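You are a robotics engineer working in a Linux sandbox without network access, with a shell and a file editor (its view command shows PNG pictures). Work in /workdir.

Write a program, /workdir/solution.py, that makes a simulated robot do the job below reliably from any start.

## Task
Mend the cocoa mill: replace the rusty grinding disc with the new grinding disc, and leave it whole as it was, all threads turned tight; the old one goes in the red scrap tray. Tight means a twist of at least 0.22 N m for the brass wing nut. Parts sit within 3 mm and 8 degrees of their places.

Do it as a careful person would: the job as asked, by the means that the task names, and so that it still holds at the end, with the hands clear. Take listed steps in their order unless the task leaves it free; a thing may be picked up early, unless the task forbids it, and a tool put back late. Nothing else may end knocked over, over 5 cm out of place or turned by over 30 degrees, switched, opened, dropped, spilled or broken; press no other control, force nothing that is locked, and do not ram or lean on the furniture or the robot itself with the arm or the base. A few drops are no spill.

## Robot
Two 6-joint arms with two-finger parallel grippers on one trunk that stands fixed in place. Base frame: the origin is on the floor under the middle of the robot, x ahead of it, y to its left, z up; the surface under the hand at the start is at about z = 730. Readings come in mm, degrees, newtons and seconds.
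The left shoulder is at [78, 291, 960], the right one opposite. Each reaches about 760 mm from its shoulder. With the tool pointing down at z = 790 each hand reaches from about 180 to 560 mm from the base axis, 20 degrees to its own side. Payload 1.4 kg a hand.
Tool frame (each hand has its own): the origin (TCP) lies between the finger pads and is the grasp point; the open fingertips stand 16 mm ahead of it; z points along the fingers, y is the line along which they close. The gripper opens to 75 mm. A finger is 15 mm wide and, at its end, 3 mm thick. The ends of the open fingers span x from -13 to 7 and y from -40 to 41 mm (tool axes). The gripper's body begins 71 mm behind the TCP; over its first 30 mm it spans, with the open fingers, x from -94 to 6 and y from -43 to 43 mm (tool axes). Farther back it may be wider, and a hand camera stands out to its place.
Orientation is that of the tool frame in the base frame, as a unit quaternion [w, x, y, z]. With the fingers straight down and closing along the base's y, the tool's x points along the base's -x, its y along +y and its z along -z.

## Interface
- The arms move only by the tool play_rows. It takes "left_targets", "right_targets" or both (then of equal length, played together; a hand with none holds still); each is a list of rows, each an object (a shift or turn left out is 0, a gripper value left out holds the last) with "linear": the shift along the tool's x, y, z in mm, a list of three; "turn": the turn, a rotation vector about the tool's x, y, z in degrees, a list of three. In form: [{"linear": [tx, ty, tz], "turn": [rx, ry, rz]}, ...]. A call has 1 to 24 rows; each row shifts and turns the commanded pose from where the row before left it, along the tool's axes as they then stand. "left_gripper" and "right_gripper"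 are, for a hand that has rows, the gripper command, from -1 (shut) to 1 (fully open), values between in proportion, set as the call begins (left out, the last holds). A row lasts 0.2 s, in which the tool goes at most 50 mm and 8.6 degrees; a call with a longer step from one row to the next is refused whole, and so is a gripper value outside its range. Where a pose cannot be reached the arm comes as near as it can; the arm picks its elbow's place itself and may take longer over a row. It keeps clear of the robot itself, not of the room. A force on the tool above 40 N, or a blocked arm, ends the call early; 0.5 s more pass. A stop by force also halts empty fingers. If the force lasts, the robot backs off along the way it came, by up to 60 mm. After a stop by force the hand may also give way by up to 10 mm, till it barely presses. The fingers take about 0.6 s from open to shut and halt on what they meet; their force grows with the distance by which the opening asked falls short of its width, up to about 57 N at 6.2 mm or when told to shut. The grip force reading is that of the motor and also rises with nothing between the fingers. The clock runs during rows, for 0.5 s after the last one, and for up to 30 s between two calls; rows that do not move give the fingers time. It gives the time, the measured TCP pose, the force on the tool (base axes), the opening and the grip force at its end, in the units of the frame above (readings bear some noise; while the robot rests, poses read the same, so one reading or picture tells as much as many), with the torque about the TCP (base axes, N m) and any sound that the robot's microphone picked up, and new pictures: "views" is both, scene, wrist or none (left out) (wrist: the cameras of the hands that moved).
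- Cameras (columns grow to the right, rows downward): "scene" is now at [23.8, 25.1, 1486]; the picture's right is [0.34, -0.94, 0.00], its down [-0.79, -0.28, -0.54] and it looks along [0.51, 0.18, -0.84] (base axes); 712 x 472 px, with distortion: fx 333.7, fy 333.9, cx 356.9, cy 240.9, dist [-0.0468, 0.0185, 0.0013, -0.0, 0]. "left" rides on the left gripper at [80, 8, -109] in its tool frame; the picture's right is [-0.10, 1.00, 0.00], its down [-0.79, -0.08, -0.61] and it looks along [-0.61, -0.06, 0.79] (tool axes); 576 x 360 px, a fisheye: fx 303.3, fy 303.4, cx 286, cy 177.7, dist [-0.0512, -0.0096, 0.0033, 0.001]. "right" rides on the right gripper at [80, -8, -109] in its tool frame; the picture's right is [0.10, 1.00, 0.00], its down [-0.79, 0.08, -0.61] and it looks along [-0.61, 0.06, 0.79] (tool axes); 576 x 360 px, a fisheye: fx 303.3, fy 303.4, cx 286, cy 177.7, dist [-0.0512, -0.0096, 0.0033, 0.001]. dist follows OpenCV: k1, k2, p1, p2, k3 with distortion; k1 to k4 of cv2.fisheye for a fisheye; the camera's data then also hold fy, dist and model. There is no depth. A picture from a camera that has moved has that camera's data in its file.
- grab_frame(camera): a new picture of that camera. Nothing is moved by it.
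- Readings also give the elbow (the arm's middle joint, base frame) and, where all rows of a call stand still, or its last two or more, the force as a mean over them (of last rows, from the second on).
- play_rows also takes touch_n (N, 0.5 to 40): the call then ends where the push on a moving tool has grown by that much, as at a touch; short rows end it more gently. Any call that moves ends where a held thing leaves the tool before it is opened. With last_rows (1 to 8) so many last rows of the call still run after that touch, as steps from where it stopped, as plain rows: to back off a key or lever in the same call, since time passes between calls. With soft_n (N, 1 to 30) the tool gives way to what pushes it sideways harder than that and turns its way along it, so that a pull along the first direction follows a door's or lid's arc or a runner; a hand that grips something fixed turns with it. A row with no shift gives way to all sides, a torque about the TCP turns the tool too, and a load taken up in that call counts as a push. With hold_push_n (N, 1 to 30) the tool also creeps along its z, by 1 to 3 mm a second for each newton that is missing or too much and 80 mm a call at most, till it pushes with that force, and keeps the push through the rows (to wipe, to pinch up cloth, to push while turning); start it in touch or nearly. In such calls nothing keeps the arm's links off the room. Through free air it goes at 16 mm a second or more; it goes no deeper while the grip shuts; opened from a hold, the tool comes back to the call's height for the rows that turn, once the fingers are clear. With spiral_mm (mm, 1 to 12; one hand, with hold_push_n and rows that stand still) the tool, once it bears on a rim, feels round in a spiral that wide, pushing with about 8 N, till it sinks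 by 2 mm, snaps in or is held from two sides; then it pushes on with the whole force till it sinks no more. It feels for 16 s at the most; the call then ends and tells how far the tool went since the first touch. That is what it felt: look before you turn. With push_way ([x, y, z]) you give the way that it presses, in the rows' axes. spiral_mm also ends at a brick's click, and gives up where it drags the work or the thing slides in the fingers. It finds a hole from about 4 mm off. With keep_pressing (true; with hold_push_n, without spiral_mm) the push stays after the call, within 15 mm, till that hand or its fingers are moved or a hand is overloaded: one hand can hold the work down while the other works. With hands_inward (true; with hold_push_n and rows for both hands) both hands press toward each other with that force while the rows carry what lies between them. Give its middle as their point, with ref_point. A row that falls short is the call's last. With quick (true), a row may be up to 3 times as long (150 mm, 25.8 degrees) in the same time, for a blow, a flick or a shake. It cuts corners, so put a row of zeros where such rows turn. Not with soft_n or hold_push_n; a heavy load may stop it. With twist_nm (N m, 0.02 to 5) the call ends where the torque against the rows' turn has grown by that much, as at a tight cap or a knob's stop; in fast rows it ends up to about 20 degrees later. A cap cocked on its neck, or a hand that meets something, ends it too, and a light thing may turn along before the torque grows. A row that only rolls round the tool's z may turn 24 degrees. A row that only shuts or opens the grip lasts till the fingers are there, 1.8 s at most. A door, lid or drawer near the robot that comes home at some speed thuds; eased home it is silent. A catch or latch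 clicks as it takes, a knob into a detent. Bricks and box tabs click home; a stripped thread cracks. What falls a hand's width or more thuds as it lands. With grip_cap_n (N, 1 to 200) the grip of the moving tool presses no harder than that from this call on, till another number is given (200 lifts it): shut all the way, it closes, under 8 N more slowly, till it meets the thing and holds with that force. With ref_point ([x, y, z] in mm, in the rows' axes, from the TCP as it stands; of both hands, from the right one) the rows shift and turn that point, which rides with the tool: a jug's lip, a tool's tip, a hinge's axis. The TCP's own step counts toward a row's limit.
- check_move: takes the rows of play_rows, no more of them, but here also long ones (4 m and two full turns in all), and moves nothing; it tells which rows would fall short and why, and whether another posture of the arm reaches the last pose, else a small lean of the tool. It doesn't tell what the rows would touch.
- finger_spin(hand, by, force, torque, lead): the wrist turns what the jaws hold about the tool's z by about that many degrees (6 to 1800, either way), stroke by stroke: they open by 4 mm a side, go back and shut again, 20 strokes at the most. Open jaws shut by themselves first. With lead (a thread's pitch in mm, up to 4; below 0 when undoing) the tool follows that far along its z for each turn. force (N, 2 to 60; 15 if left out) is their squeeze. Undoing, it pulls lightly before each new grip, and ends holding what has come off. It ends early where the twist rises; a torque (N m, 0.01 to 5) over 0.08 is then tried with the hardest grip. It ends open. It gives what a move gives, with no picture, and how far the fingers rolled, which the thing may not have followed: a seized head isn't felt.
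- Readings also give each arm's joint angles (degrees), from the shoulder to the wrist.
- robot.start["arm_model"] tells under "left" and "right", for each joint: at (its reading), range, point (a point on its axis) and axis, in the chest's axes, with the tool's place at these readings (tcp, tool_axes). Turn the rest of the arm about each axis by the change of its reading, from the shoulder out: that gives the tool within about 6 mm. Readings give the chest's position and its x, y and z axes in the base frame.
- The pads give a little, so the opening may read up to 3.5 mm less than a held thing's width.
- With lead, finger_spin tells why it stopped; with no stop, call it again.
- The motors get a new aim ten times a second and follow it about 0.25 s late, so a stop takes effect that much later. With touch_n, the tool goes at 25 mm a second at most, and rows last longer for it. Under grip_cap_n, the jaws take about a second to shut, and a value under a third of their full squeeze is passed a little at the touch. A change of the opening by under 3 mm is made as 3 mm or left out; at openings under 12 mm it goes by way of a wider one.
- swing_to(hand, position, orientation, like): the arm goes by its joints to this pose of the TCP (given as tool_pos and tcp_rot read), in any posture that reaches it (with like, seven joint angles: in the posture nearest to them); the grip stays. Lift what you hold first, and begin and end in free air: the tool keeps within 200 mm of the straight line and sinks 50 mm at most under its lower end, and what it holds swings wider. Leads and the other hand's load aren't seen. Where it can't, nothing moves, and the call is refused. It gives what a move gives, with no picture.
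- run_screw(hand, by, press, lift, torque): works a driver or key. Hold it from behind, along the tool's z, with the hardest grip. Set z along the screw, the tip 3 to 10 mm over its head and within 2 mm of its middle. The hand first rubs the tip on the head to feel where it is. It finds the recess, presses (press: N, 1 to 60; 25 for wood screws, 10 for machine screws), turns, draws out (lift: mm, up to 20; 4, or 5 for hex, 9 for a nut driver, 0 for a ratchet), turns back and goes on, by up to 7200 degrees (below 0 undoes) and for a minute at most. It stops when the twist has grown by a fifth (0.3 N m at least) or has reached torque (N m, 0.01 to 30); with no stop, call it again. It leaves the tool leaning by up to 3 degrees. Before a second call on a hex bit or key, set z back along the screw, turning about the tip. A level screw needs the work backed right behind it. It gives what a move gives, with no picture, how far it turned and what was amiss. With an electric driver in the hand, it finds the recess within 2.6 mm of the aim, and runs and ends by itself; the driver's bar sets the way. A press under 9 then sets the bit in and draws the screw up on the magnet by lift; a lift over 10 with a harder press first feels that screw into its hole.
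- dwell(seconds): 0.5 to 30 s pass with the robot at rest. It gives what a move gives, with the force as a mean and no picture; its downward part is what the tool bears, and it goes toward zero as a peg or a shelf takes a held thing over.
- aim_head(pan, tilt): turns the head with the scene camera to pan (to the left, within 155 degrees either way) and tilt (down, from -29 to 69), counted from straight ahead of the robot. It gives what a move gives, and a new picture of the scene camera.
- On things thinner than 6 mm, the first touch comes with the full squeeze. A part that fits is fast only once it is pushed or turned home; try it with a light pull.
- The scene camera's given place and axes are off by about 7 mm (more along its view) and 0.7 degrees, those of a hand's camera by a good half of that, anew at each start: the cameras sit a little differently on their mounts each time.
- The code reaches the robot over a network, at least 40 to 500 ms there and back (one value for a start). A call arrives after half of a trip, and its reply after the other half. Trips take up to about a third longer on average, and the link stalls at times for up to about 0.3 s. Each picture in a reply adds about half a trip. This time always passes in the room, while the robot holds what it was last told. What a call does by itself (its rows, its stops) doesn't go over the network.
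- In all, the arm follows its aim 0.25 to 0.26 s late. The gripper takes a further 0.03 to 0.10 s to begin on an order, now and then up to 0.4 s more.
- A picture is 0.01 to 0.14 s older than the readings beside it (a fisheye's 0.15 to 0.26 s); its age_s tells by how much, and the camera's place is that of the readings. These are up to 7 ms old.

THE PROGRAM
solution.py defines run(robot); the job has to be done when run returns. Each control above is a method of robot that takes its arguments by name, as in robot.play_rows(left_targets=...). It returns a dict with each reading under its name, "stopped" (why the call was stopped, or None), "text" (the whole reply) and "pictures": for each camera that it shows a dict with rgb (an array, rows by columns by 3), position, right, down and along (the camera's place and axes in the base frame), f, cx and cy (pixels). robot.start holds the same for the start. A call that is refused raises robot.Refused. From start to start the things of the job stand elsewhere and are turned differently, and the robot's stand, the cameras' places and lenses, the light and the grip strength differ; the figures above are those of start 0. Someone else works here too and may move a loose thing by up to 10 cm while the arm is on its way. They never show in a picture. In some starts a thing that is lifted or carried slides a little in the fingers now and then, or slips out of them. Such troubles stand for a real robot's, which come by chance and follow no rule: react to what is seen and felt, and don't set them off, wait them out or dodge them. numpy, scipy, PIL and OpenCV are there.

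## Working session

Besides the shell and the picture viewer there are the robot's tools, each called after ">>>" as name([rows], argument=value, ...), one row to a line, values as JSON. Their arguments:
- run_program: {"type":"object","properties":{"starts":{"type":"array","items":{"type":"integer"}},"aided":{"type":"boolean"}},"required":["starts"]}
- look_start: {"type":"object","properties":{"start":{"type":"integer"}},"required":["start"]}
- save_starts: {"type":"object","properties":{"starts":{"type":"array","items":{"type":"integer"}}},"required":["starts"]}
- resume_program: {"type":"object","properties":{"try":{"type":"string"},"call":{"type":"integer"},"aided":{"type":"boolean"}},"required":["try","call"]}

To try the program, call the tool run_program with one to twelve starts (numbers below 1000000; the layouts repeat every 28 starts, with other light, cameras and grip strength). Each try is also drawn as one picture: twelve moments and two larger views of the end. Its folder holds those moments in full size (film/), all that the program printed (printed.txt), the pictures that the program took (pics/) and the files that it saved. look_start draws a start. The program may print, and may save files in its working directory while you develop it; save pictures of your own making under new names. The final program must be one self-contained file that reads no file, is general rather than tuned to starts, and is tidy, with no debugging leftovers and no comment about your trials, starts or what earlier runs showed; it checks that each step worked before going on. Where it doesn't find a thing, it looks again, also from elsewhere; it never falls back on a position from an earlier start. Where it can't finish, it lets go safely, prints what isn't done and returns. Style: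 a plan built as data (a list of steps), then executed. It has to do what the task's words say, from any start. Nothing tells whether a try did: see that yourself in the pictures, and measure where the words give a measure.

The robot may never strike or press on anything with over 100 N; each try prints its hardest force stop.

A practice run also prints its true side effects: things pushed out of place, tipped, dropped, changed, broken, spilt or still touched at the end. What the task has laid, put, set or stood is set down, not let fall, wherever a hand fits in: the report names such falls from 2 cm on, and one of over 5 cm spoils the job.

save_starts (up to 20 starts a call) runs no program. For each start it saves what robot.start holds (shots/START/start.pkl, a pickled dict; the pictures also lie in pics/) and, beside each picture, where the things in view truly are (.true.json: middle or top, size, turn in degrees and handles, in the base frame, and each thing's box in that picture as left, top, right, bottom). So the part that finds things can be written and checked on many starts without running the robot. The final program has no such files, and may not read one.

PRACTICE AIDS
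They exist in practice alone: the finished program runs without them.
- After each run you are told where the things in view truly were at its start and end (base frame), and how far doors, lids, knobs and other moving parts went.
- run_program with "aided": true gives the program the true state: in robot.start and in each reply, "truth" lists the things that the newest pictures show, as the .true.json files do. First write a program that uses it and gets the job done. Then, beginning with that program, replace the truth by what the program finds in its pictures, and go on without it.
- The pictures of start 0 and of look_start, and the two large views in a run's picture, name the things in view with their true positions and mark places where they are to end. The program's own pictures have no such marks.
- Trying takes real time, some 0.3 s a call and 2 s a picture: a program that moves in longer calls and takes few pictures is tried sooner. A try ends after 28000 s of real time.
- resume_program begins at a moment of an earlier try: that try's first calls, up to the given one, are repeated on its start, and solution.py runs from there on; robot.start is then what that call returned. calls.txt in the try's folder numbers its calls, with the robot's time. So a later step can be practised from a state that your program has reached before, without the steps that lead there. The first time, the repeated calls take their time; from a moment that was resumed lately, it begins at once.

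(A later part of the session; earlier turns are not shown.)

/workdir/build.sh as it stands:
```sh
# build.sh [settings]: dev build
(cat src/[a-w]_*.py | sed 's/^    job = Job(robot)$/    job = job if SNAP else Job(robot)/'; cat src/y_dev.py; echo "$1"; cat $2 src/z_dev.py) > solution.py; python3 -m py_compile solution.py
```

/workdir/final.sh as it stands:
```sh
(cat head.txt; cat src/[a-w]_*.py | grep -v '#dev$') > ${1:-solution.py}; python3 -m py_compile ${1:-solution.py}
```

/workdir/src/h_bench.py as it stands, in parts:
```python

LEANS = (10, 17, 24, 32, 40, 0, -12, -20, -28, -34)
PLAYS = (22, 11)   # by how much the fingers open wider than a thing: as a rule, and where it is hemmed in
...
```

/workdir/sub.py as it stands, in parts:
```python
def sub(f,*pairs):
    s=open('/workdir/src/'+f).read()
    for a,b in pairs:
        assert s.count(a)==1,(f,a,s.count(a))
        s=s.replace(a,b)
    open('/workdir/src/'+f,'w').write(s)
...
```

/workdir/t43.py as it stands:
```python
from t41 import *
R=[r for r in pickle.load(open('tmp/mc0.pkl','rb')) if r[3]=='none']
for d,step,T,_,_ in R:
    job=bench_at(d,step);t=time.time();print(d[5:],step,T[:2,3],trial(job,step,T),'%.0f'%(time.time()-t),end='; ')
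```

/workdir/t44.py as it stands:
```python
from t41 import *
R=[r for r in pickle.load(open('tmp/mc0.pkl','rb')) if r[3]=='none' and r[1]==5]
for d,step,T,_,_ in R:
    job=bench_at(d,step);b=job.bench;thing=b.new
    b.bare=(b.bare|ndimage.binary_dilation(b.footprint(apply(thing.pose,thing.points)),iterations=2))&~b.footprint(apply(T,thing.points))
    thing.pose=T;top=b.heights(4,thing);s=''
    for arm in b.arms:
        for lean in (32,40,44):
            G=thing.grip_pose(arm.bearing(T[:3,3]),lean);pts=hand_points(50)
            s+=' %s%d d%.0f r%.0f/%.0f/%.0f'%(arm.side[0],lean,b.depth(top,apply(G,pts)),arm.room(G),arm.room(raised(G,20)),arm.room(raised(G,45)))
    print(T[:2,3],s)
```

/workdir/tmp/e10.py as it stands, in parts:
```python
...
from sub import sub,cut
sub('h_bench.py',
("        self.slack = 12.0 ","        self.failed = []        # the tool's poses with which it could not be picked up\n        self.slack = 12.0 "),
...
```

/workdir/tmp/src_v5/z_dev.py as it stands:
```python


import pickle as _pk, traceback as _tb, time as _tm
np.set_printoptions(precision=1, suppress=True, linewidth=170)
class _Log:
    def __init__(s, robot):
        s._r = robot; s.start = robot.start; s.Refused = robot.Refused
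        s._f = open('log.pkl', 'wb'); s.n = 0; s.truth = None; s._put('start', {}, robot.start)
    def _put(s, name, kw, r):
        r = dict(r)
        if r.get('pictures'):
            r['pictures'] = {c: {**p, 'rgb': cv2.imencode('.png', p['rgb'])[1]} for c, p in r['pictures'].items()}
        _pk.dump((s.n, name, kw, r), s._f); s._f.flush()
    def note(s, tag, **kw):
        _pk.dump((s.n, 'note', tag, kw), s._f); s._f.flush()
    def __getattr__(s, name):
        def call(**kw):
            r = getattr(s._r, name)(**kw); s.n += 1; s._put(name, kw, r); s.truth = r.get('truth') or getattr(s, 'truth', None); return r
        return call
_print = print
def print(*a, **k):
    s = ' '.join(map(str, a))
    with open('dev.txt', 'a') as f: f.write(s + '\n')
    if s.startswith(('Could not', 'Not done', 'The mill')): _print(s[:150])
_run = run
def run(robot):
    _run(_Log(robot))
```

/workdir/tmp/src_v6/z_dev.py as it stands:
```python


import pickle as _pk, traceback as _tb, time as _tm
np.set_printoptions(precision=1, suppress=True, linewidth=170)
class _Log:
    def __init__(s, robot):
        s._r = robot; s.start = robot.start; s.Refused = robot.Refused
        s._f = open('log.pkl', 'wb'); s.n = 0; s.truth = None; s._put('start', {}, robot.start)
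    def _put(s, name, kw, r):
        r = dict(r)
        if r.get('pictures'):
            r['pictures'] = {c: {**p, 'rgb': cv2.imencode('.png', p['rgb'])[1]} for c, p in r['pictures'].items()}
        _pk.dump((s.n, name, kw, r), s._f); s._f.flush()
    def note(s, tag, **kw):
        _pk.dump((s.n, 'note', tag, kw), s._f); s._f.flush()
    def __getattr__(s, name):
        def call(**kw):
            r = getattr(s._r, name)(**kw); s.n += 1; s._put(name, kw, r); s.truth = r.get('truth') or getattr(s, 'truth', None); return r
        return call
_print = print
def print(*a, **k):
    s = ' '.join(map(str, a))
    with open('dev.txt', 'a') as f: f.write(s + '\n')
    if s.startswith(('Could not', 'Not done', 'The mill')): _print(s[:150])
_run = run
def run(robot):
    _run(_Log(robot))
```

```bash
cd /workdir && cat t41.py && cat sub.py && cat src/f_arm.py
```

```text
import os
os.environ['OMP_NUM_THREADS']=os.environ['OPENBLAS_NUM_THREADS']='1'
from off import *
import multiprocessing as mp,time
cv2.setNumThreads(1)
_print=print
import off
off.print=lambda *a,**k:None
class Done(Exception): pass
charts={d:(tint,shown) for d,M,tint,shown,rgb in pickle.load(open('tmp/charts.pkl','rb'))}
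def first(d):
    return pickle.load(open(d+'/log.pkl','rb'))[3]
def bench_at(d,step):
    snaps={pickle.load(open(f,'rb'))['i']:f for f in glob.glob(d+'/snap_*.pkl')}
    if step not in snaps or step+1 not in snaps and step!=7: return None
    r=Fake();r.start=first(d)
    for p in r.start['pictures'].values(): p['rgb']=cv2.imdecode(p['rgb'],1)
    job,i=restore(r,snaps[step]);b=job.bench
    tint,shown=charts[d]
    b.card=ndimage.binary_dilation(ndimage.binary_opening(shown&(np.linalg.norm(tint-CARD_TINT,axis=-1)<0.13),np.ones((9,9))),iterations=2)
    bare=ndimage.binary_closing(shown&(np.linalg.norm(tint-TINT['table'][1:],axis=-1)<0.13))
    b.bare=bare|b.bare
    for t in b.things:
        if not t.mounted and t is not b.mill: b.bare&=~b.footprint(apply(t.pose,t.points))
    b.chart=lambda:None
    return job
def trial(job,step,T):
    b=job.bench;thing={5:b.new,6:b.bridge,7:b.nuts[0],8:b.nuts[1]}[step]
    keep,bare=thing.pose,b.bare
    b.bare=(bare|ndimage.binary_dilation(b.footprint(apply(keep,thing.points)),iterations=2))&~b.footprint(apply(T,thing.points))
    thing.pose=T;thing.failed=[];results=[]
    def route(*a,**k):
        r=Bench.route(b,*a,**k);results.append((r is not None,k.get('any_grasp',False)));return r
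    b.route=route
    def stop(*a): raise Done
    job.hands.approach=stop
    try: PLAN[step][1](job,*PLAN[step][2:])
    except Done: out='detour' if results[-1][1] else 'direct'
    except Trouble as e: out='none'
    thing.pose,b.bare=keep,bare
    return out
def work(arg):
    d,step,n=arg;job=bench_at(d,step)
    if job is None: return []
    b=job.bench;thing={5:b.new,6:b.bridge,7:b.nuts[0],8:b.nuts[1]}[step]
    rng=np.random.default_rng(int(d.split('start')[1])*10+step);out=[]
    free=(b.bare|ndimage.binary_dilation(b.footprint(apply(thing.pose,thing.points)),iterations=2))&(b.heights(0,thing)<=TABLE_Z)
    room=ndimage.distance_transform_edt(free)*CELL
    for _ in range(400):
        T=pose(thing.pose[:3,3]+rot((0,0,rng.uniform(0,360)))[:,0]*rng.uniform(50,100),(0,0,heading(thing.pose)+rng.uniform(-45,45)))
        if room[b.footprint(apply(T,thing.points))].min()<9: continue
        t=time.time();r=trial(job,step,T);out.append((d,step,T,r,time.time()-t))
        if len(out)>=n: break
    return out
if __name__=='__main__':
    ds=[d for d in charts if d[5:8] in('039','040','030')]
    args=[(d,s,int(sys.argv[1])) for d in ds for s in(5,6,7,8)]
    with mp.Pool(int(sys.argv[2])) as p: R=sum(p.map(work,args,1),[])
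    pickle.dump(R,open('tmp/mc.pkl','wb'))
    import collections
    for s in(5,6,7,8): _print(s,collections.Counter(r[3] for r in R if r[1]==s),'%.1f s'%max(r[4] for r in R if r[1]==s))
    for r in R:
        if r[3]=='none': _print(r[0][5:],r[1],r[2][:2,3],'%.0f'%heading(r[2]))
def sub(f,*pairs):
    s=open('/workdir/src/'+f).read()
    for a,b in pairs:
        assert s.count(a)==1,(f,a,s.count(a))
        s=s.replace(a,b)
    open('/workdir/src/'+f,'w').write(s)
def cut(f,a,b,new):
    s=open('/workdir/src/'+f).read()
    assert s.count(a)==1,(f,a,s.count(a))
    i=s.index(a);j=s.index(b,i+1) if b else len(s)
    open('/workdir/src/'+f,'w').write(s[:i]+new+s[j:])


DOWN = np.diag([-1.0, 1.0, -1.0])
PINCH = np.array([-3.0, 0.0, 6.0])   # the point between the pads, near their ends, where things are held
FINGERTIP = np.array([[5.7, 0.0, 14.6], [-6.3, 0.0, 14.6]])   # its two corners
FULL_OPENING = 75.0
STIFFNESS = np.array([1.4, 1.4, 1.4, 0.17, 0.17, 0.17])   # of the joints, N m per degree
SPREAD = np.array([1.2, 1.2, 1.2, 3, 3, 3, 10, 10, 5])   # by how much the joints and the shoulder's place may be off
LOWERING = np.array([0, 1, 1, -1, 0, 0])   # the way in which the joints turn as the hand comes down


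def hand_at(point, yaw, lean=10.0, roll=0.0):
    """The tool's pose with the pinch at a point and the camera looking toward yaw.

    The fingers point that way by lean, and to the left of it by roll."""
    R = rot((0, 0, yaw)) @ rot((roll, 0, 0)) @ rot((0, -lean, 0)) @ DOWN
    return pose(np.asarray(point) - R @ PINCH, R)


def raised(T, height):
    return pose(UP * height) @ T


def over(T, height):
    """The tool's pose drawn back upward, square to the line along which it closes."""
    return pose(height * unit(UP - T[:3, 1] * T[2, 1])) @ T


def turned(T, centre, angle):
    """The pose after a turn about the upright through centre."""
    return pose(centre, (0, 0, angle)) @ pose(-np.asarray(centre)) @ T


def heading(T):
    """The yaw of a tool's pose, as in hand_at, or of a part's pose."""
    return np.degrees(np.arctan2(-T[0, 1], T[1, 1]))


class Trouble(Exception):
    """A step went wrong."""


class Arm:
    """One arm. Poses are true ones: the motors' offsets, friction and sag are made up for here."""

    def __init__(self, robot, side):
        self.robot, self.side = robot, side
        self.chain = Chain(robot.start, side)
        self.friction = np.array([0.35, 1.1, 1.1, 0.7, 0.55, 0.7])   # degrees by which a moving joint trails
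        self.offsets, self.bias, self.lead = np.zeros((3, 6))
        self.shift = np.zeros(3)    # of the robot's frame against that of the things
        self.holds, self.load, self.hold_seen = None, 0.0, False
        self.checked = None     # the pose at which a picture last showed where the hand is
        self.idle_twists = []   # what the wrist's torque read while it turned a loose nut
        self.take(robot.start)
        self.aim, self.goal = self.read, self.pose
        picture = robot.start["pictures"][side]
        self.lens = Lens(picture)
        self.lensdata = np.r_[self.lens.focal, self.lens.centre, self.lens.dist]  #dev
        self.mount = search(Photo(picture, self.lens), fingers(self.width), inv(camera_pose(picture)) @ self.read,
                            doubt(np.eye(4), (2.5, 2.5, 4.5), 0.25)).pose

    def take(self, reply):
        """Note the readings of a reply."""
        w, x, y, z = reply[self.side + "_tcp_rot"]
        self.read = pose(reply[self.side + "_tool_pos"], Rotation.from_quat([x, y, z, w]).as_matrix())
        self.motors = self.chain.solve(self.read, np.array(reply[self.side + "_joint angles"])[Chain.USED])[0]
        self.width = reply[self.side + "_width"]
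        self.force = np.array(reply[self.side + "_contact_force"])  #dev
        self.torque = np.array(reply[self.side + "_wrist_torque"])

    @property
    def pose(self):
        return pose(self.shift) @ self.chain.forward(self.motors + self.offsets)[0]

    @property
    def pinch(self):
        return apply(self.pose, PINCH)

    @property
    def miss(self):
        """How far the pinch is from where it was last sent."""
        return self.pinch - apply(self.goal, PINCH)

    def seen_at(self, T):
        """Take T for the tool's true pose, and the least errors that explain it for the true ones."""
        miss, errors = self.goal @ inv(self.pose), np.r_[self.offsets, self.shift]
        for _ in range(4):
            gap, J = self.chain.gap(pose(-errors[6:]) @ T, self.motors + errors[:6])
            J = np.hstack([J, np.eye(6, 3)])
            errors = SPREAD * (np.linalg.pinv(J * SPREAD) @ (gap + J @ errors))
        self.offsets, self.shift = errors[:6], errors[6:]
        self.goal, self.checked = miss @ self.pose, T

    def joints(self, T, guess=None):
        """The true joint angles for a pose, and how many degrees they stay within their limits."""
        guess = self.motors + self.offsets if guess is None else guess
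        return self.chain.solve(pose(-self.shift) @ T, guess, self.offsets)

    def reaching(self, T, guess=None):
        """The same, with the hand leant away from the shoulder as far as it takes to get there."""
        point = apply(T, PINCH)
        axis = unit(np.cross(point - self.chain.base, UP))
        for lean in range(20):
            q, margin = self.joints(pose(point, axis * lean) @ pose(-point) @ T, guess)
            if margin > 1 and q[2] > 20:
                return q, margin
        return self.joints(T, guess)

    def unsure(self):
        """A measure of how far the pose may be off; it grows with the way since the last picture."""
        if self.checked is None:
            return 1.8
        way = inv(self.checked) @ self.pose
        return min(1.0, 0.5 + np.linalg.norm(way[:3, 3]) / 200 + np.linalg.norm(rotvec(way[:3, :3])) / 200)

    def bearing(self, point):
        return np.degrees(np.arctan2(*(point[:2] - self.chain.base[:2])[::-1]))

    def swivel(self, T):
        """How far the hand is turned from looking away from the shoulder."""
        return wrap(heading(T) - self.bearing(apply(T, PINCH)))

    def posture(self, T):
        """The joint angles and their margin for a pose, wherever the arm now is."""
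        turn = self.chain.axes[0, 2]
        return self.joints(T, [turn * self.bearing(T[:3, 3]), 35, 80, 60, 90, -turn * self.swivel(T)])

    def room(self, T):
        """How many degrees the joints would stay within their limits at this pose."""
        q, margin = self.posture(T)
        return min(margin, (q[2] - 20) / 2)

    def rows(self, aims):
        steps = [inv(a) @ b for a, b in zip([self.aim, *aims], aims)]
        return {self.side + "_targets": [{"linear": s[:3, 3].tolist(), "turn": rotvec(s[:3, :3]).tolist()}
                                         for s in steps]}

    def reaches(self, poses):
        """Whether the robot itself finds the way through these poses free."""
        aims = [self.chain.forward(self.posture(T)[0] - self.offsets)[0] for T in poses]
        try:
            return "short" not in self.robot.check_move(**self.rows(aims))["text"]
        except self.robot.Refused:
            return False

    def play(self, aims, opening=None, **options):
        """Send the motors' aims as rows; a stop or a fall short of them is trouble."""
        aims = self.within_row_limits(aims, 3 if options.get("quick") else 1)
        if opening is not None:
            options[self.side + "_gripper"] = 2 * opening / FULL_OPENING - 1
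        for first in range(0, len(aims), 24):
            reply = self.robot.play_rows(**self.rows(aims[first:first + 24]), **options)
            self.aim = aims[:first + 24][-1]
            self.take(reply)
            if reply["stopped"] or "out of reach" in reply["text"]:
                self.aim, self.goal, self.lead = self.read, self.pose, np.zeros(6)
                raise Trouble(reply["stopped"] or "the arm could not reach a pose")

    def within_row_limits(self, aims, scale):
        out = []
        for last, aim in zip([self.aim, *aims], aims):
            shift, spin = aim[:3, 3] - last[:3, 3], rotvec(aim[:3, :3] @ last[:3, :3].T)
            n = int(max(np.linalg.norm(shift) / 48, np.linalg.norm(spin) / 8.4) / scale) + 1
            out += [pose(last[:3, 3] + shift * t, rot(spin * t) @ last[:3, :3]) for t in np.arange(1, n + 1) / n]
        return out

    def aim_for(self, q, lead):
        """The motors' aims that bring the joints to q, with the load, when they arrive from the side of lead."""
        T, points, axes = self.chain.forward(q)
        sag = np.cross(axes, apply(T, PINCH) - points)[:, 2] / 1000 * self.load / STIFFNESS
        return q - self.offsets + self.bias + sag + lead * self.friction

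    def move(self, *poses, pace=25.0, turn_pace=7.0, rest=1, free=True, **options):
        """Carry the pinch along straight lines through the poses; in free air, learn how the joints trail."""
        q, room = self.reaching(self.goal)
        aims, last, lead, run = [], self.goal, self.lead, np.zeros(6)
        for T in poses:
            a, b, spin = apply(last, PINCH), apply(T, PINCH), rotvec(T[:3, :3] @ last[:3, :3].T)
            n = int(max(np.linalg.norm(b - a) / pace, np.linalg.norm(spin) / turn_pace)) + 1
            for t in np.arange(1, n + 1) / n:
                R = rot(spin * t) @ last[:3, :3]
                ahead, margin = self.reaching(pose(a + (b - a) * t - R @ PINCH, R), q)
                if margin < min(-8, room - 5):
                    raise Trouble("a pose is out of reach")
                lead = np.clip(lead + (ahead - q) / 0.2, -1, 1)
                run = np.where(run * (ahead - q) > 0, run, 0) + ahead - q
                q = ahead
                aims.append(self.chain.forward(self.aim_for(q, lead))[0])
            last = T
        self.goal, self.lead = last, lead
        self.play(aims + aims[-1:] * rest, **options)
        if free:
            lack = np.where(np.abs(run) > 1.5, q - self.offsets - self.motors, 0).clip(-1.5, 1.5)
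            self.bias = self.bias + 0.4 * lack
            self.friction = (self.friction + 0.15 * lead * lack).clip(0.1, 2.0)

    def trim(self, T, depth=0.0):
        """Back off and come down on a pose anew, aiming off by what was lacking, and go on by depth.

        Every joint arrives from its own side and on the move, so that it trails alike each time."""
        now = self.chain.solve(self.aim, self.motors)[0]
        q = self.reaching(self.goal)[0]
        self.bias = self.bias + now - self.aim_for(q, self.lead) + 0.7 * (q - self.offsets - self.motors)
        self.goal, self.lead = raised(T, -depth), np.where(LOWERING, LOWERING, np.where(self.lead < 0, -1, 1))
        q, margin = self.reaching(T, q)
        if margin < -8:
            raise Trouble("a pose is out of reach")
        down = self.chain.solve(raised(self.chain.forward(q)[0], -1), q)[0] - q
        aim, run_up = self.aim_for(q, self.lead), -self.lead * (2 * self.friction + 0.9)
        back = aim - 6 * down + run_up
        path = [np.where(LOWERING, back, now)] * 2 + [back - run_up * t for t in (0, 0, 0.4, 0.8, 1)]
        path += [aim + down * s for s in np.linspace(-4, depth, int(depth / 2) + 3)]
        self.play([self.chain.forward(q)[0] for q in path + path[-1:]])

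    def grip(self, opening, rows=4):
        self.play([self.aim] * rows, opening)

    def swing(self, T):
        """Go to a pose in free air; the motors' aim is known exactly afterwards."""
        T = pose(-self.shift) @ T
        x, y, z, w = Rotation.from_matrix(T[:3, :3]).as_quat()
        reply = self.robot.swing_to(hand=self.side, position=T[:3, 3].tolist(), orientation=[w, x, y, z],
                                    like=np.insert(self.motors, 2, 0).tolist())
        self.take(reply)
        self.aim = self.read if reply["stopped"] else T
        self.goal, self.bias, self.lead = self.pose, np.zeros(6), np.zeros(6)
```

```bash
cd /workdir && sh build.sh && time python3 t44.py 2>&1 | cut -c1-220 | head -30
```

```text
[648.7  -0.9]  l32 d-7 r-115/-121/-134 l40 d12 r13/12/12 l44 d21 r18/18/17 r32 d-7 r-159/-175/-212 r40 d-8 r3/2/-1 r44 d-8 r12/12/11
[646.9  15.6]  l32 d-7 r-52/-61/-79 l40 d12 r16/16/15 l44 d21 r20/20/20 r32 d-7 r-194/-228/-249 r40 d-8 r-57/-61/-75 r44 d-8 r9/9/8
[643.7  -5.7]  l32 d-7 r-102/-108/-122 l40 d12 r13/13/12 l44 d21 r18/18/18 r32 d-7 r-118/-134/-161 r40 d-8 r8/7/6 r44 d-8 r14/14/14
[638.6  -5.1]  l32 d-7 r-70/-78/-94 l40 d12 r15/15/14 l44 d21 r20/20/19 r32 d-7 r-145/-151/-158 r40 d-8 r10/10/9 r44 d-8 r16/16/15
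[683.7 -56.7]  l32 d-7 r-75/-335/-363 l40 d-8 r-175/-185/-208 l44 d1 r-81/-89/-105 r32 d-7 r-228/-245/-262 r40 d-8 r-80/-84/-95 r44 d-8 r7/7/6
[676.1 -84.9]  l32 d-7 r-338/-380/-421 l40 d-8 r-221/-243/-281 l44 d-8 r-127/-135/-150 r32 d-7 r-143/-149/-155 r40 d-8 r8/8/7 r44 d-4 r15/15/14
[687.7 -38.1]  l32 d-7 r-318/-72/-313 l40 d-3 r-146/-156/-175 l44 d8 r-56/-66/-73 r32 d-7 r-287/-302/-551 r40 d-8 r-104/-120/-120 r44 d-8 r-49/-50/-62
[656.8  18.4]  l32 d-2 r-106/-112/-126 l40 d17 r13/13/12 l44 d26 r18/18/18 r32 d-7 r-269/-280/-313 r40 d-8 r-124/-126/-135 r44 d-8 r1/1/-25
[664.9  -9.8]  l32 d-7 r-172/-187/-225 l40 d12 r-0/-2/-40 l44 d21 r11/11/10 r32 d-7 r-241/-252/-270 r40 d-8 r-90/-94/-104 r44 d-8 r6/6/5
real	0m4.754s
user	0m4.270s
sys	0m0.252s
```

```bash
cd /workdir && python3 - <<'E'
from sub import *
sub('h_bench.py',("LEANS = (10, 17, 24, 32, 40, 0, -12, -20, -28, -34)","LEANS = (10, 17, 24, 32, 40, 45, 0, -12, -20, -28, -34)"))
E
sh build.sh && time timeout 560 python3 t43.py 2>&1 | cut -c1-1500
```

```text
030_start18 7 [595.6 124.7] direct 1; 030_start18 7 [588.4 172.6] direct 1; 030_start20 7 [307.6  31.7] detour 1; 039_start28 5 [648.7  -0.9] detour 2; 039_start28 5 [646.9  15.6] detour 2; 039_start28 5 [643.7  -5.7] detour 2; 039_start28 5 [638.6  -5.1] detour 2; 039_start28 8 [359.3 189.5] detour 1; 039_start29 7 [534.1  63.4] direct 1; 040_start39 5 [683.7 -56.7] none 11; 040_start39 5 [676.1 -84.9] detour 3; 040_start39 5 [687.7 -38.1] none 11; 040_start39 5 [656.8  18.4] detour 3; 040_start39 5 [664.9  -9.8] none 12; 040_start39 8 [386.3 207. ] detour 1; 040_start43 8 [ 457.2 -195.5] detour 1; 040_start46 7 [580.7 195.5] direct 1; 040_start46 7 [586.8 165.4] direct 1; 
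real	0m59.838s
user	0m58.068s
sys	0m0.275s
```

```bash
cd /workdir && ls runs/040_start30/snap_* && sh res.sh 40 30 454 "LAST=8" && cat src/y_dev.py src/z_dev.py
```

```text
runs/040_start30/snap_0.pkl
runs/040_start30/snap_12.pkl
runs/040_start30/snap_135.pkl
runs/040_start30/snap_261.pkl
runs/040_start30/snap_291.pkl
runs/040_start30/snap_331.pkl
runs/040_start30/snap_411.pkl
runs/040_start30/snap_454.pkl
040_start30

import sys as _sys
VERBOSE, STOP, LAST, SNAP = False, False, 99, None
def _state(o):
    return {k:(v.name if isinstance(v,Thing) else v) for k,v in o.__dict__.items() if isinstance(v,(np.ndarray,float,int,bool,str,type(None),Thing)) or k=='idle_twists'}
def snapshot(job,i):
    import pickle
    b=job.bench
    pickle.dump(dict(i=i,bare=b.bare,card=b.card,arms=[_state(a) for a in b.arms],things=[_state(t) for t in b.things]),open('snap_%d.pkl'%b.robot.n,'wb'))
    print('== step',i,PLAN[i][0],'call',b.robot.n)
def resumed(robot,job):
    return restore(robot,SNAP) if SNAP else (job,0)
def restore(robot,path):
    import pickle,os
    s=pickle.load(open(path,'rb'));now=robot.start
    robot.start=pickle.load(open('/workdir/shots/0/start.pkl','rb'));job=Job(robot);robot.start=now;b=job.bench;b.bare=s['bare'];b.card=s.get('card',b.card)
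    robot.n=int(path.split('_')[-1][:-4])
    for t,d in zip(b.things,s['things']): t.__dict__.update({k:v for k,v in d.items() if k in('pose','in_hand','mounted','slack','lost','askew','upturned','width')})
    for a,d in zip(b.arms,s['arms']):
        a.__dict__.update(d);a.holds=[t for t in b.things if t.name==d['holds']][0] if d['holds'] else None
        a.chain=Chain(now,a.side);a.take(now)
        if 'lensdata' in d: a.lens.focal,a.lens.centre,a.lens.dist=d['lensdata'][:2],d['lensdata'][2:4],d['lensdata'][4:];a.lens._rays=None
    return job,s['i']

def freeze(b):
    return dict(bare=np.packbits(b.bare),things=[_state(t) for t in b.things],widths=[a.width for a in b.arms])


import pickle as _pk, traceback as _tb, time as _tm
np.set_printoptions(precision=1, suppress=True, linewidth=170)
class _Log:
    def __init__(s, robot):
        s._r = robot; s.start = robot.start; s.Refused = robot.Refused
        s._f = open('log.pkl', 'wb'); s.n = 0; s.truth = None; s._put('start', {}, robot.start)
    def _put(s, name, kw, r):
        r = dict(r)
        if r.get('pictures'):
            r['pictures'] = {c: {**p, 'rgb': cv2.imencode('.png', p['rgb'])[1]} for c, p in r['pictures'].items()}
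        _pk.dump((s.n, name, kw, r), s._f); s._f.flush()
    def note(s, tag, **kw):
        _pk.dump((s.n, 'note', tag, kw), s._f); s._f.flush()
    def __getattr__(s, name):
        def call(**kw):
            r = getattr(s._r, name)(**kw); s.n += 1; s._put(name, kw, r); s.truth = r.get('truth') or getattr(s, 'truth', None); return r
        return call
_print = print
def print(*a, **k):
    s = ' '.join(map(str, a))
    with open('dev.txt', 'a') as f: f.write(s + '\n')
    if s.startswith(('Could not', 'Not done', 'The mill')): _print(s[:150])
_run = run
def run(robot):
    _run(_Log(robot))
```

>>> resume_program(try="040_start30", call=454)

```text
start 30: the program ran to its end; ended at 1277 s after 180 calls; force stops 0; side effects: none; picture: runs/041_start30/film.png
truly, at the start (base frame, mm): new grinding disc middle [505.0, -177.0, 742.0], turned 163.0 degrees; mill bridge middle [390.0, -89.0, 819.0], turned -90.0 degrees; brass wing nut middle [390.0, -25.0, 830.0], turned -90.0 degrees; brass wing nut middle [390.0, -153.0, 830.0], turned -90.0 degrees; rusty grinding disc middle [390.0, -89.0, 788.0], turned -90.0 degrees; red scrap tray top [390.0, 86.0, 734.0], turned -90.0 degrees; pink gift box left front ear middle [242.0, -457.0, 731.0], turned to -0.0 degrees (shut 90.0, open 0.0); pink gift box front wall middle [241.0, -564.0, 731.0], turned to 0.0 degrees (shut 90.0, open 0.0); pink gift box left outer wall middle [320.0, -452.0, 731.0], turned to -0.0 degrees (shut 90.0, open 0.0); pink gift box middle [320.0, -564.0, 731.0], turned -90.0 degrees; pink gift box left wall top middle [320.0, -424.0, 731.0], turned to 0.0 degrees (shut 90.0, open 0.0); red scrap tray middle [390.0, 86.0, 741.0], turned -90.0 degrees; pink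 gift box left inner wall middle [320.0, -396.0, 731.0], turned to 0.0 degrees (shut 90.0, open 0.0); pink gift box left back ear middle [398.0, -457.0, 731.0], turned to 0.0 degrees (shut 90.0, open 0.0); quince paste middle [290.0, -319.0, 739.0], turned 174.0 degrees; pink gift box right front ear middle [242.0, -671.0, 731.0], turned to -0.0 degrees (shut 90.0, open 0.0)
truly, at the end (base frame, mm): new grinding disc middle [390.0, -89.0, 788.0], turned -89.0 degrees; mill bridge middle [390.0, -89.0, 819.0], turned -90.0 degrees; brass wing nut middle [390.0, -25.0, 830.0], turned -98.0 degrees; brass wing nut middle [457.0, -253.0, 741.0], turned -24.0 degrees; rusty grinding disc middle [391.0, 88.0, 746.0], turned -72.0 degrees; red scrap tray top [390.0, 86.0, 734.0], turned -90.0 degrees; red scrap tray middle [390.0, 86.0, 741.0], turned -90.0 degrees; amaranth bar middle [430.0, -329.0, 739.0], turned -173.0 degrees; quince paste middle [290.0, -319.0, 739.0], turned 174.0 degrees; cocoa mill leaflet middle [734.0, -43.0, 863.0], turned -85.0 degrees; pink gift box left inner wall middle [320.0, -396.0, 731.0], turned to 0.0 degrees (shut 90.0, open 0.0); pink gift box left wall top middle [320.0, -424.0, 731.0], turned to 0.0 degrees (shut 90.0, open 0.0)
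truly, parts that move: pink gift box left front ear turns from 90 (shut) to 0 (open) degrees: -0 at the start, -0 to -0 on the way, -0 at the end; pink gift box front wall turns from 90 (shut) to 0 (open) degrees: 0 at the start, 0 to 0 on the way, 0 at the end; pink gift box left outer wall turns from 90 (shut) to 0 (open) degrees: -0 at the start, -0 to -0 on the way, -0 at the end; pink gift box left wall top turns from 90 (shut) to 0 (open) degrees: 0 at the start, 0 to 0 on the way, 0 at the end; pink gift box left inner wall turns from 90 (shut) to 0 (open) degrees: 0 at the start, 0 to 0 on the way, 0 at the end; pink gift box left back ear turns from 90 (shut) to 0 (open) degrees: 0 at the start, 0 to 0 on the way, 0 at the end; pink gift box right front ear turns from 90 (shut) to 0 (open) degrees: -0 at the start, -0 to -0 on the way, -0 at the end; pink gift box back wall turns from 90 (shut) to 0 (open) degrees: -0 at the start, -0 to -0 on the way, -0 at the end
Could not screw on the first wing nut: the first wing nut has been moved
```

```bash
cd /workdir && cut -c1-170 runs/041_start30/dev.txt | grep -v twist | tail -50; grep bears runs/041_start30/dev.txt
```

```text
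== step 7 screw on the first wing nut call 454
 take 461 first wing nut right swivel -0 (10,) [ 374.8 -261.6  730. ] 
  spot first wing nut 0.72 0.80 [ 343.7 -337.6  730.6]
Could not screw on the first wing nut: the first wing nut has been moved
   at call 464
  review scrap tray 0.88
  review rusty disc 0.69
  review first wing nut 0.70
  review second wing nut 0.60
 take 472 first wing nut right swivel 31 (10,) [ 344.  -337.5  730. ] 
  498 offered [ 0.5 64.2 96.9] tilt [-0.3 -0.1] yaw -51.1 F [2.4 3.8 8.8] Tz -0.05
  pull 502 foot 96.0 rise 1.5
  turning 507 right 10 0
  stop 625 -0.14 stopped in row 14 (right hand): the torque grew by the amount asked; t
== step 8 screw on the second wing nut call 634
The first wing nut bears a twist of 0.36 N m.
```

View /workdir/runs/041_start30/film.png

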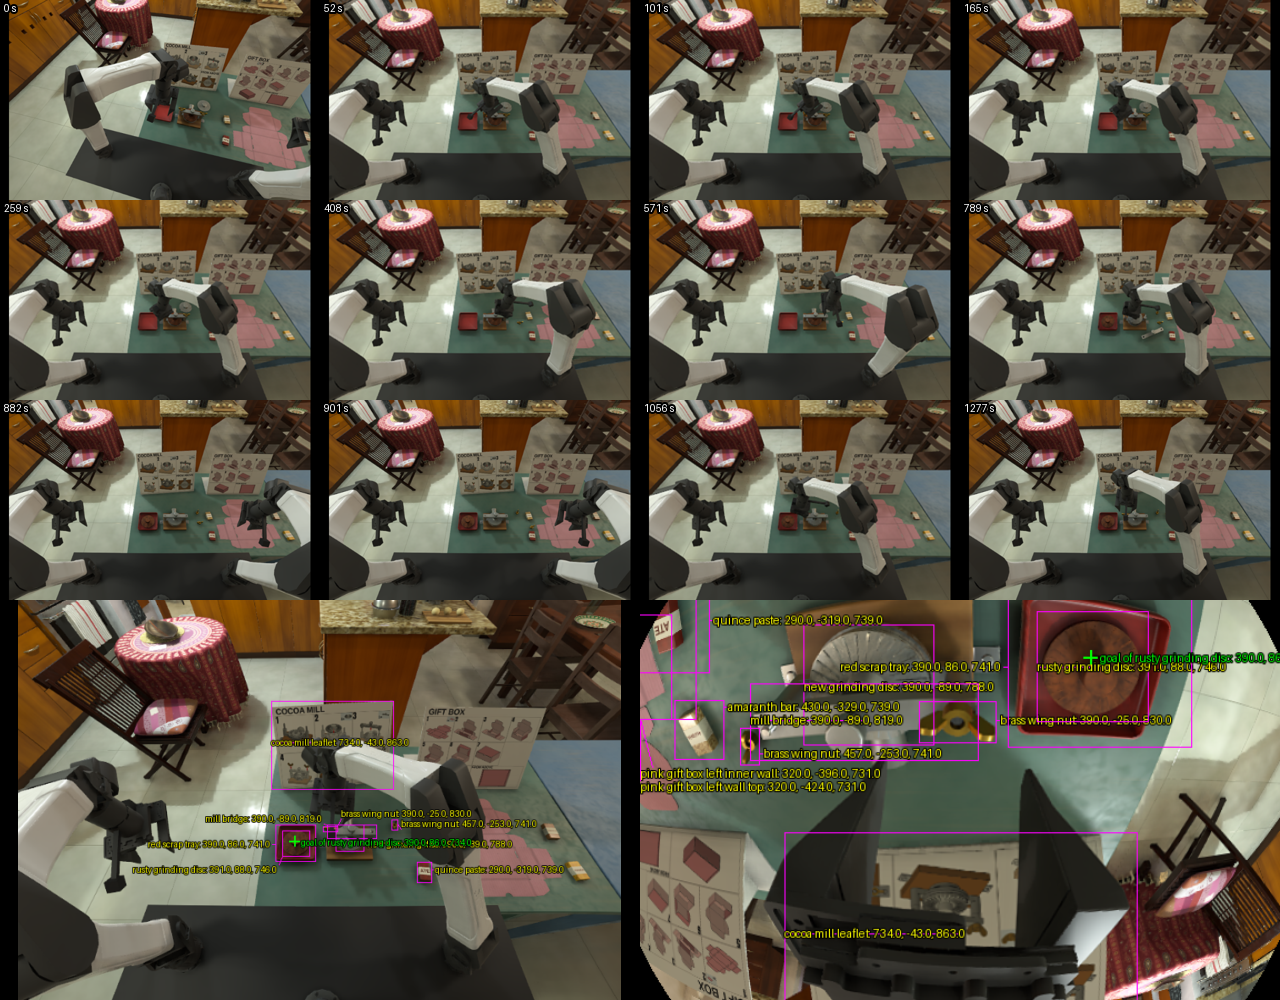

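```bash
cd /workdir && rm -rf tmp/src_v7 && cp -r src tmp/src_v7 && sh build.sh && sh final.sh tmp/final.py && awk 'length>120' tmp/final.py | wc -l; grep -nE 'dev|VERBOSE|SNAP|truth|open\(' tmp/final.py; wc -l tmp/final.py
```

```text
0
1995 tmp/final.py
```

>>> run_program(starts=[34,35,36,38,44,45,47,48,51,53,54,56])

```text
start 34: the program ran to its end; ended at 761 s after 331 calls; force stops 0; side effects: none; picture: runs/042_start34/film.png
truly, at the start (base frame, mm): new grinding disc middle [535.0, -271.0, 742.0], turned -9.0 degrees; mill bridge middle [390.0, -39.0, 819.0], turned -90.0 degrees; brass wing nut middle [390.0, 25.0, 830.0], turned -90.0 degrees; brass wing nut middle [390.0, -103.0, 830.0], turned -90.0 degrees; rusty grinding disc middle [390.0, -39.0, 788.0], turned -90.0 degrees; red scrap tray top [390.0, 136.0, 734.0], turned -90.0 degrees; quince paste middle [290.0, -269.0, 739.0], turned 174.0 degrees; amaranth bar middle [430.0, -279.0, 739.0], turned -173.0 degrees; pink gift box left inner wall middle [320.0, -346.0, 731.0], turned to 0.0 degrees (shut 90.0, open 0.0); red scrap tray middle [390.0, 136.0, 741.0], turned -90.0 degrees; pink gift box left wall top middle [320.0, -374.0, 731.0], turned to 0.0 degrees (shut 90.0, open 0.0); pink gift box left outer wall middle [320.0, -402.0, 731.0], turned to -0.0 degrees (shut 90.0, open 0.0); pink gift box left front ear middle [242.0, -407.0, 731.0], turned to -0.0 degrees (shut 90.0, open 0.0); pink gift box left back ear middle [398.0, -407.0, 731.0], turned to 0.0 degrees (shut 90.0, open 0.0); pink gift box left lid wing middle [480.0, -417.0, 731.0], turned to 0.0 degrees (shut 90.0, open 0.0); pink gift box middle [320.0, -514.0, 731.0], turned -90.0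 degrees
truly, at the end (base frame, mm): new grinding disc middle [535.0, -271.0, 742.0], turned -9.0 degrees; mill bridge middle [346.0, -139.0, 741.0], turned -41.0 degrees; brass wing nut middle [263.0, -26.0, 741.0], turned -148.0 degrees; brass wing nut middle [413.0, -190.0, 741.0], turned -36.0 degrees; rusty grinding disc middle [390.0, -39.0, 788.0], turned -90.0 degrees; red scrap tray top [390.0, 136.0, 734.0], turned -90.0 degrees; pink gift box left front ear middle [242.0, -407.0, 731.0], turned to -0.0 degrees (shut 90.0, open 0.0); pink gift box left outer wall middle [320.0, -402.0, 731.0], turned to -0.0 degrees (shut 90.0, open 0.0); pink gift box left wall top middle [320.0, -374.0, 731.0], turned to 0.0 degrees (shut 90.0, open 0.0); pink gift box left inner wall middle [320.0, -346.0, 731.0], turned to 0.0 degrees (shut 90.0, open 0.0); pink gift box front wall middle [241.0, -514.0, 731.0], turned to 0.0 degrees (shut 90.0, open 0.0); quince paste middle [290.0, -269.0, 739.0], turned 174.0 degrees; pink gift box middle [320.0, -514.0, 731.0], turned -90.0 degrees; pink gift box left back ear middle [398.0, -407.0, 731.0], turned to 0.0 degrees (shut 90.0, open 0.0); pink gift box back wall middle [399.0, -514.0, 731.0], turned to -0.0 degrees (shut 90.0, open 0.0); amaranth bar middle [430.0, -279.0, 739.0], turned -173.0 degrees
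truly, parts that move: pink gift box left inner wall turns from 90 (shut) to 0 (open) degrees: 0 at the start, 0 to 0 on the way, 0 at the end; pink gift box left wall top turns from 90 (shut) to 0 (open) degrees: 0 at the start, 0 to 0 on the way, 0 at the end; pink gift box left outer wall turns from 90 (shut) to 0 (open) degrees: -0 at the start, -0 to -0 on the way, -0 at the end; pink gift box left front ear turns from 90 (shut) to 0 (open) degrees: -0 at the start, -0 to -0 on the way, -0 at the end; pink gift box left back ear turns from 90 (shut) to 0 (open) degrees: 0 at the start, 0 to 0 on the way, 0 at the end; pink gift box left lid wing turns from 90 (shut) to 0 (open) degrees: 0 at the start, 0 to 0 on the way, 0 at the end; pink gift box front wall turns from 90 (shut) to 0 (open) degrees: 0 at the start, 0 to 0 on the way, 0 at the end; pink gift box back wall turns from 90 (shut) to 0 (open) degrees: -0 at the start, -0 to -0 on the way, -0 at the end
Could not take off the bridge: stopped in row 6 (right hand): the held thing left the tool; the commanded pose is now the measured one
Could not take off the bridge: there is no way to take the bridge
Could not take off the bridge: there is no way to take the bridge
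Could not take off the bridge: there is no way to take the bridge
Could not take off the bridge: there is no way to take the bridge
Could not take off the bridge: there is no way to take the bridge
Could not take off the bridge: there is no way to take the bridge
Could not take off the bridge: there is no way to take the bridge
Could not take off the bridge: there is no way to take the bridge
Could not take off the bridge: there is no way to take the bridge
Not done: take off the bridge; put the rusty disc in the scrap tray; put the new disc on the spindle; put the bridge back; screw on the first wing nut

start 35: the program ran to its end; ended at 1810 s after 833 calls; force stops 0; side effects: none; picture: runs/042_start35/film.png
truly, at the start (base frame, mm): new grinding disc middle [494.0, -281.0, 742.0], turned -7.0 degrees; mill bridge middle [440.0, -139.0, 819.0], turned -90.0 degrees; brass wing nut middle [440.0, -75.0, 830.0], turned -90.0 degrees; brass wing nut middle [440.0, -203.0, 830.0], turned -90.0 degrees; rusty grinding disc middle [440.0, -139.0, 788.0], turned -90.0 degrees; red scrap tray top [440.0, 36.0, 734.0], turned -90.0 degrees; quince paste middle [340.0, -369.0, 739.0], turned 174.0 degrees; red scrap tray middle [440.0, 36.0, 741.0], turned -90.0 degrees; pink gift box left inner wall middle [370.0, -446.0, 731.0], turned to 0.0 degrees (shut 90.0, open 0.0); pink gift box left wall top middle [370.0, -474.0, 731.0], turned to 0.0 degrees (shut 90.0, open 0.0); amaranth bar middle [480.0, -379.0, 739.0], turned -173.0 degrees; pink gift box left front ear middle [292.0, -507.0, 731.0], turned to -0.0 degrees (shut 90.0, open 0.0); pink gift box left outer wall middle [370.0, -502.0, 731.0], turned to -0.0 degrees (shut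 90.0, open 0.0); pink gift box left back ear middle [448.0, -507.0, 731.0], turned to 0.0 degrees (shut 90.0, open 0.0); pink gift box front wall middle [291.0, -614.0, 731.0], turned to 0.0 degrees (shut 90.0, open 0.0); pink gift box middle [370.0, -614.0, 731.0], turned -90.0 degrees
truly, at the end (base frame, mm): new grinding disc middle [440.0, -139.0, 788.0], turned 4.0 degrees; mill bridge middle [440.0, -138.0, 819.0], turned -91.0 degrees; brass wing nut middle [440.0, -75.0, 830.0], turned 77.0 degrees; brass wing nut middle [440.0, -203.0, 830.0], turned 61.0 degrees; rusty grinding disc middle [440.0, 38.0, 746.0], turned -71.0 degrees; red scrap tray top [440.0, 36.0, 734.0], turned -90.0 degrees; quince paste middle [340.0, -369.0, 739.0], turned 174.0 degrees; pink gift box left front ear middle [292.0, -507.0, 731.0], turned to -0.0 degrees (shut 90.0, open 0.0); pink gift box left inner wall middle [370.0, -446.0, 731.0], turned to 0.0 degrees (shut 90.0, open 0.0); pink gift box left wall top middle [370.0, -474.0, 731.0], turned to 0.0 degrees (shut 90.0, open 0.0); pink gift box left outer wall middle [370.0, -502.0, 731.0], turned to -0.0 degrees (shut 90.0, open 0.0); amaranth bar middle [480.0, -379.0, 739.0], turned -173.0 degrees; pink gift box front wall middle [291.0, -614.0, 731.0], turned to 0.0 degrees (shut 90.0, open 0.0); pink gift box left back ear middle [448.0, -507.0, 731.0], turned to 0.0 degrees (shut 90.0, open 0.0); pink gift box middle [370.0, -614.0, 731.0], turned -90.0 degrees; pink gift box back wall middle [450.0, -614.0, 731.0], turned to -0.0 degrees (shut 90.0, open 0.0)
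truly, parts that move: pink gift box left inner wall turns from 90 (shut) to 0 (open) degrees: 0 at the start, 0 to 0 on the way, 0 at the end; pink gift box left wall top turns from 90 (shut) to 0 (open) degrees: 0 at the start, 0 to 0 on the way, 0 at the end; pink gift box left front ear turns from 90 (shut) to 0 (open) degrees: -0 at the start, -0 to -0 on the way, -0 at the end; pink gift box left outer wall turns from 90 (shut) to 0 (open) degrees: -0 at the start, -0 to -0 on the way, -0 at the end; pink gift box left back ear turns from 90 (shut) to 0 (open) degrees: 0 at the start, 0 to 0 on the way, 0 at the end; pink gift box front wall turns from 90 (shut) to 0 (open) degrees: 0 at the start, 0 to 0 on the way, 0 at the end; pink gift box left lid wing turns from 90 (shut) to 0 (open) degrees: 0 at the start, 0 to 0 on the way, 0 at the end; pink gift box back wall turns from 90 (shut) to 0 (open) degrees: -0 at the start, -0 to -0 on the way, -0 at the end
The mill is mended.

start 36: the program ran to its end; ended at 1652 s after 814 calls; force stops 0; side effects: none; picture: runs/042_start36/film.png
truly, at the start (base frame, mm): new grinding disc middle [508.0, -231.0, 742.0], turned -14.0 degrees; mill bridge middle [390.0, -89.0, 819.0], turned -90.0 degrees; brass wing nut middle [390.0, -25.0, 830.0], turned -90.0 degrees; brass wing nut middle [390.0, -153.0, 830.0], turned -90.0 degrees; rusty grinding disc middle [390.0, -89.0, 788.0], turned -90.0 degrees; red scrap tray top [390.0, 86.0, 734.0], turned -90.0 degrees; quince paste middle [290.0, -319.0, 739.0], turned 174.0 degrees; red scrap tray middle [390.0, 86.0, 741.0], turned -90.0 degrees; amaranth bar middle [430.0, -329.0, 739.0], turned -173.0 degrees; pink gift box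 left inner wall middle [320.0, -396.0, 731.0], turned to 0.0 degrees (shut 90.0, open 0.0); pink gift box left wall top middle [320.0, -424.0, 731.0], turned to 0.0 degrees (shut 90.0, open 0.0); pink gift box left outer wall middle [320.0, -452.0, 731.0], turned to -0.0 degrees (shut 90.0, open 0.0); pink gift box left front ear middle [242.0, -457.0, 731.0], turned to -0.0 degrees (shut 90.0, open 0.0); pink gift box left back ear middle [398.0, -457.0, 731.0], turned to 0.0 degrees (shut 90.0, open 0.0); pink gift box left lid wing middle [480.0, -467.0, 731.0], turned to 0.0 degrees (shut 90.0, open 0.0); pink gift box middle [320.0, -564.0, 731.0], turned -90.0 degrees
truly, at the end (base frame, mm): new grinding disc middle [390.0, -89.0, 788.0], turned 4.0 degrees; mill bridge middle [390.0, -89.0, 819.0], turned -90.0 degrees; brass wing nut middle [390.0, -25.0, 830.0], turned -98.0 degrees; brass wing nut middle [390.0, -153.0, 830.0], turned 66.0 degrees; rusty grinding disc middle [390.0, 89.0, 746.0], turned -72.0 degrees; red scrap tray top [390.0, 86.0, 734.0], turned -90.0 degrees; pink gift box left front ear middle [242.0, -457.0, 731.0], turned to -0.0 degrees (shut 90.0, open 0.0); quince paste middle [290.0, -319.0, 739.0], turned 174.0 degrees; pink gift box left inner wall middle [320.0, -396.0, 731.0], turned to 0.0 degrees (shut 90.0, open 0.0); pink gift box left wall top middle [320.0, -424.0, 731.0], turned to 0.0 degrees (shut 90.0, open 0.0); pink gift box left outer wall middle [320.0, -452.0, 731.0], turned to -0.0 degrees (shut 90.0, open 0.0); pink gift box left back ear middle [398.0, -457.0, 731.0], turned to 0.0 degrees (shut 90.0, open 0.0); pink gift box front wall middle [241.0, -564.0, 731.0], turned to 0.0 degrees (shut 90.0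, open 0.0); amaranth bar middle [430.0, -329.0, 739.0], turned -173.0 degrees; pink gift box middle [320.0, -564.0, 731.0], turned -90.0 degrees; pink gift box back wall middle [399.0, -564.0, 731.0], turned to -0.0 degrees (shut 90.0, open 0.0)
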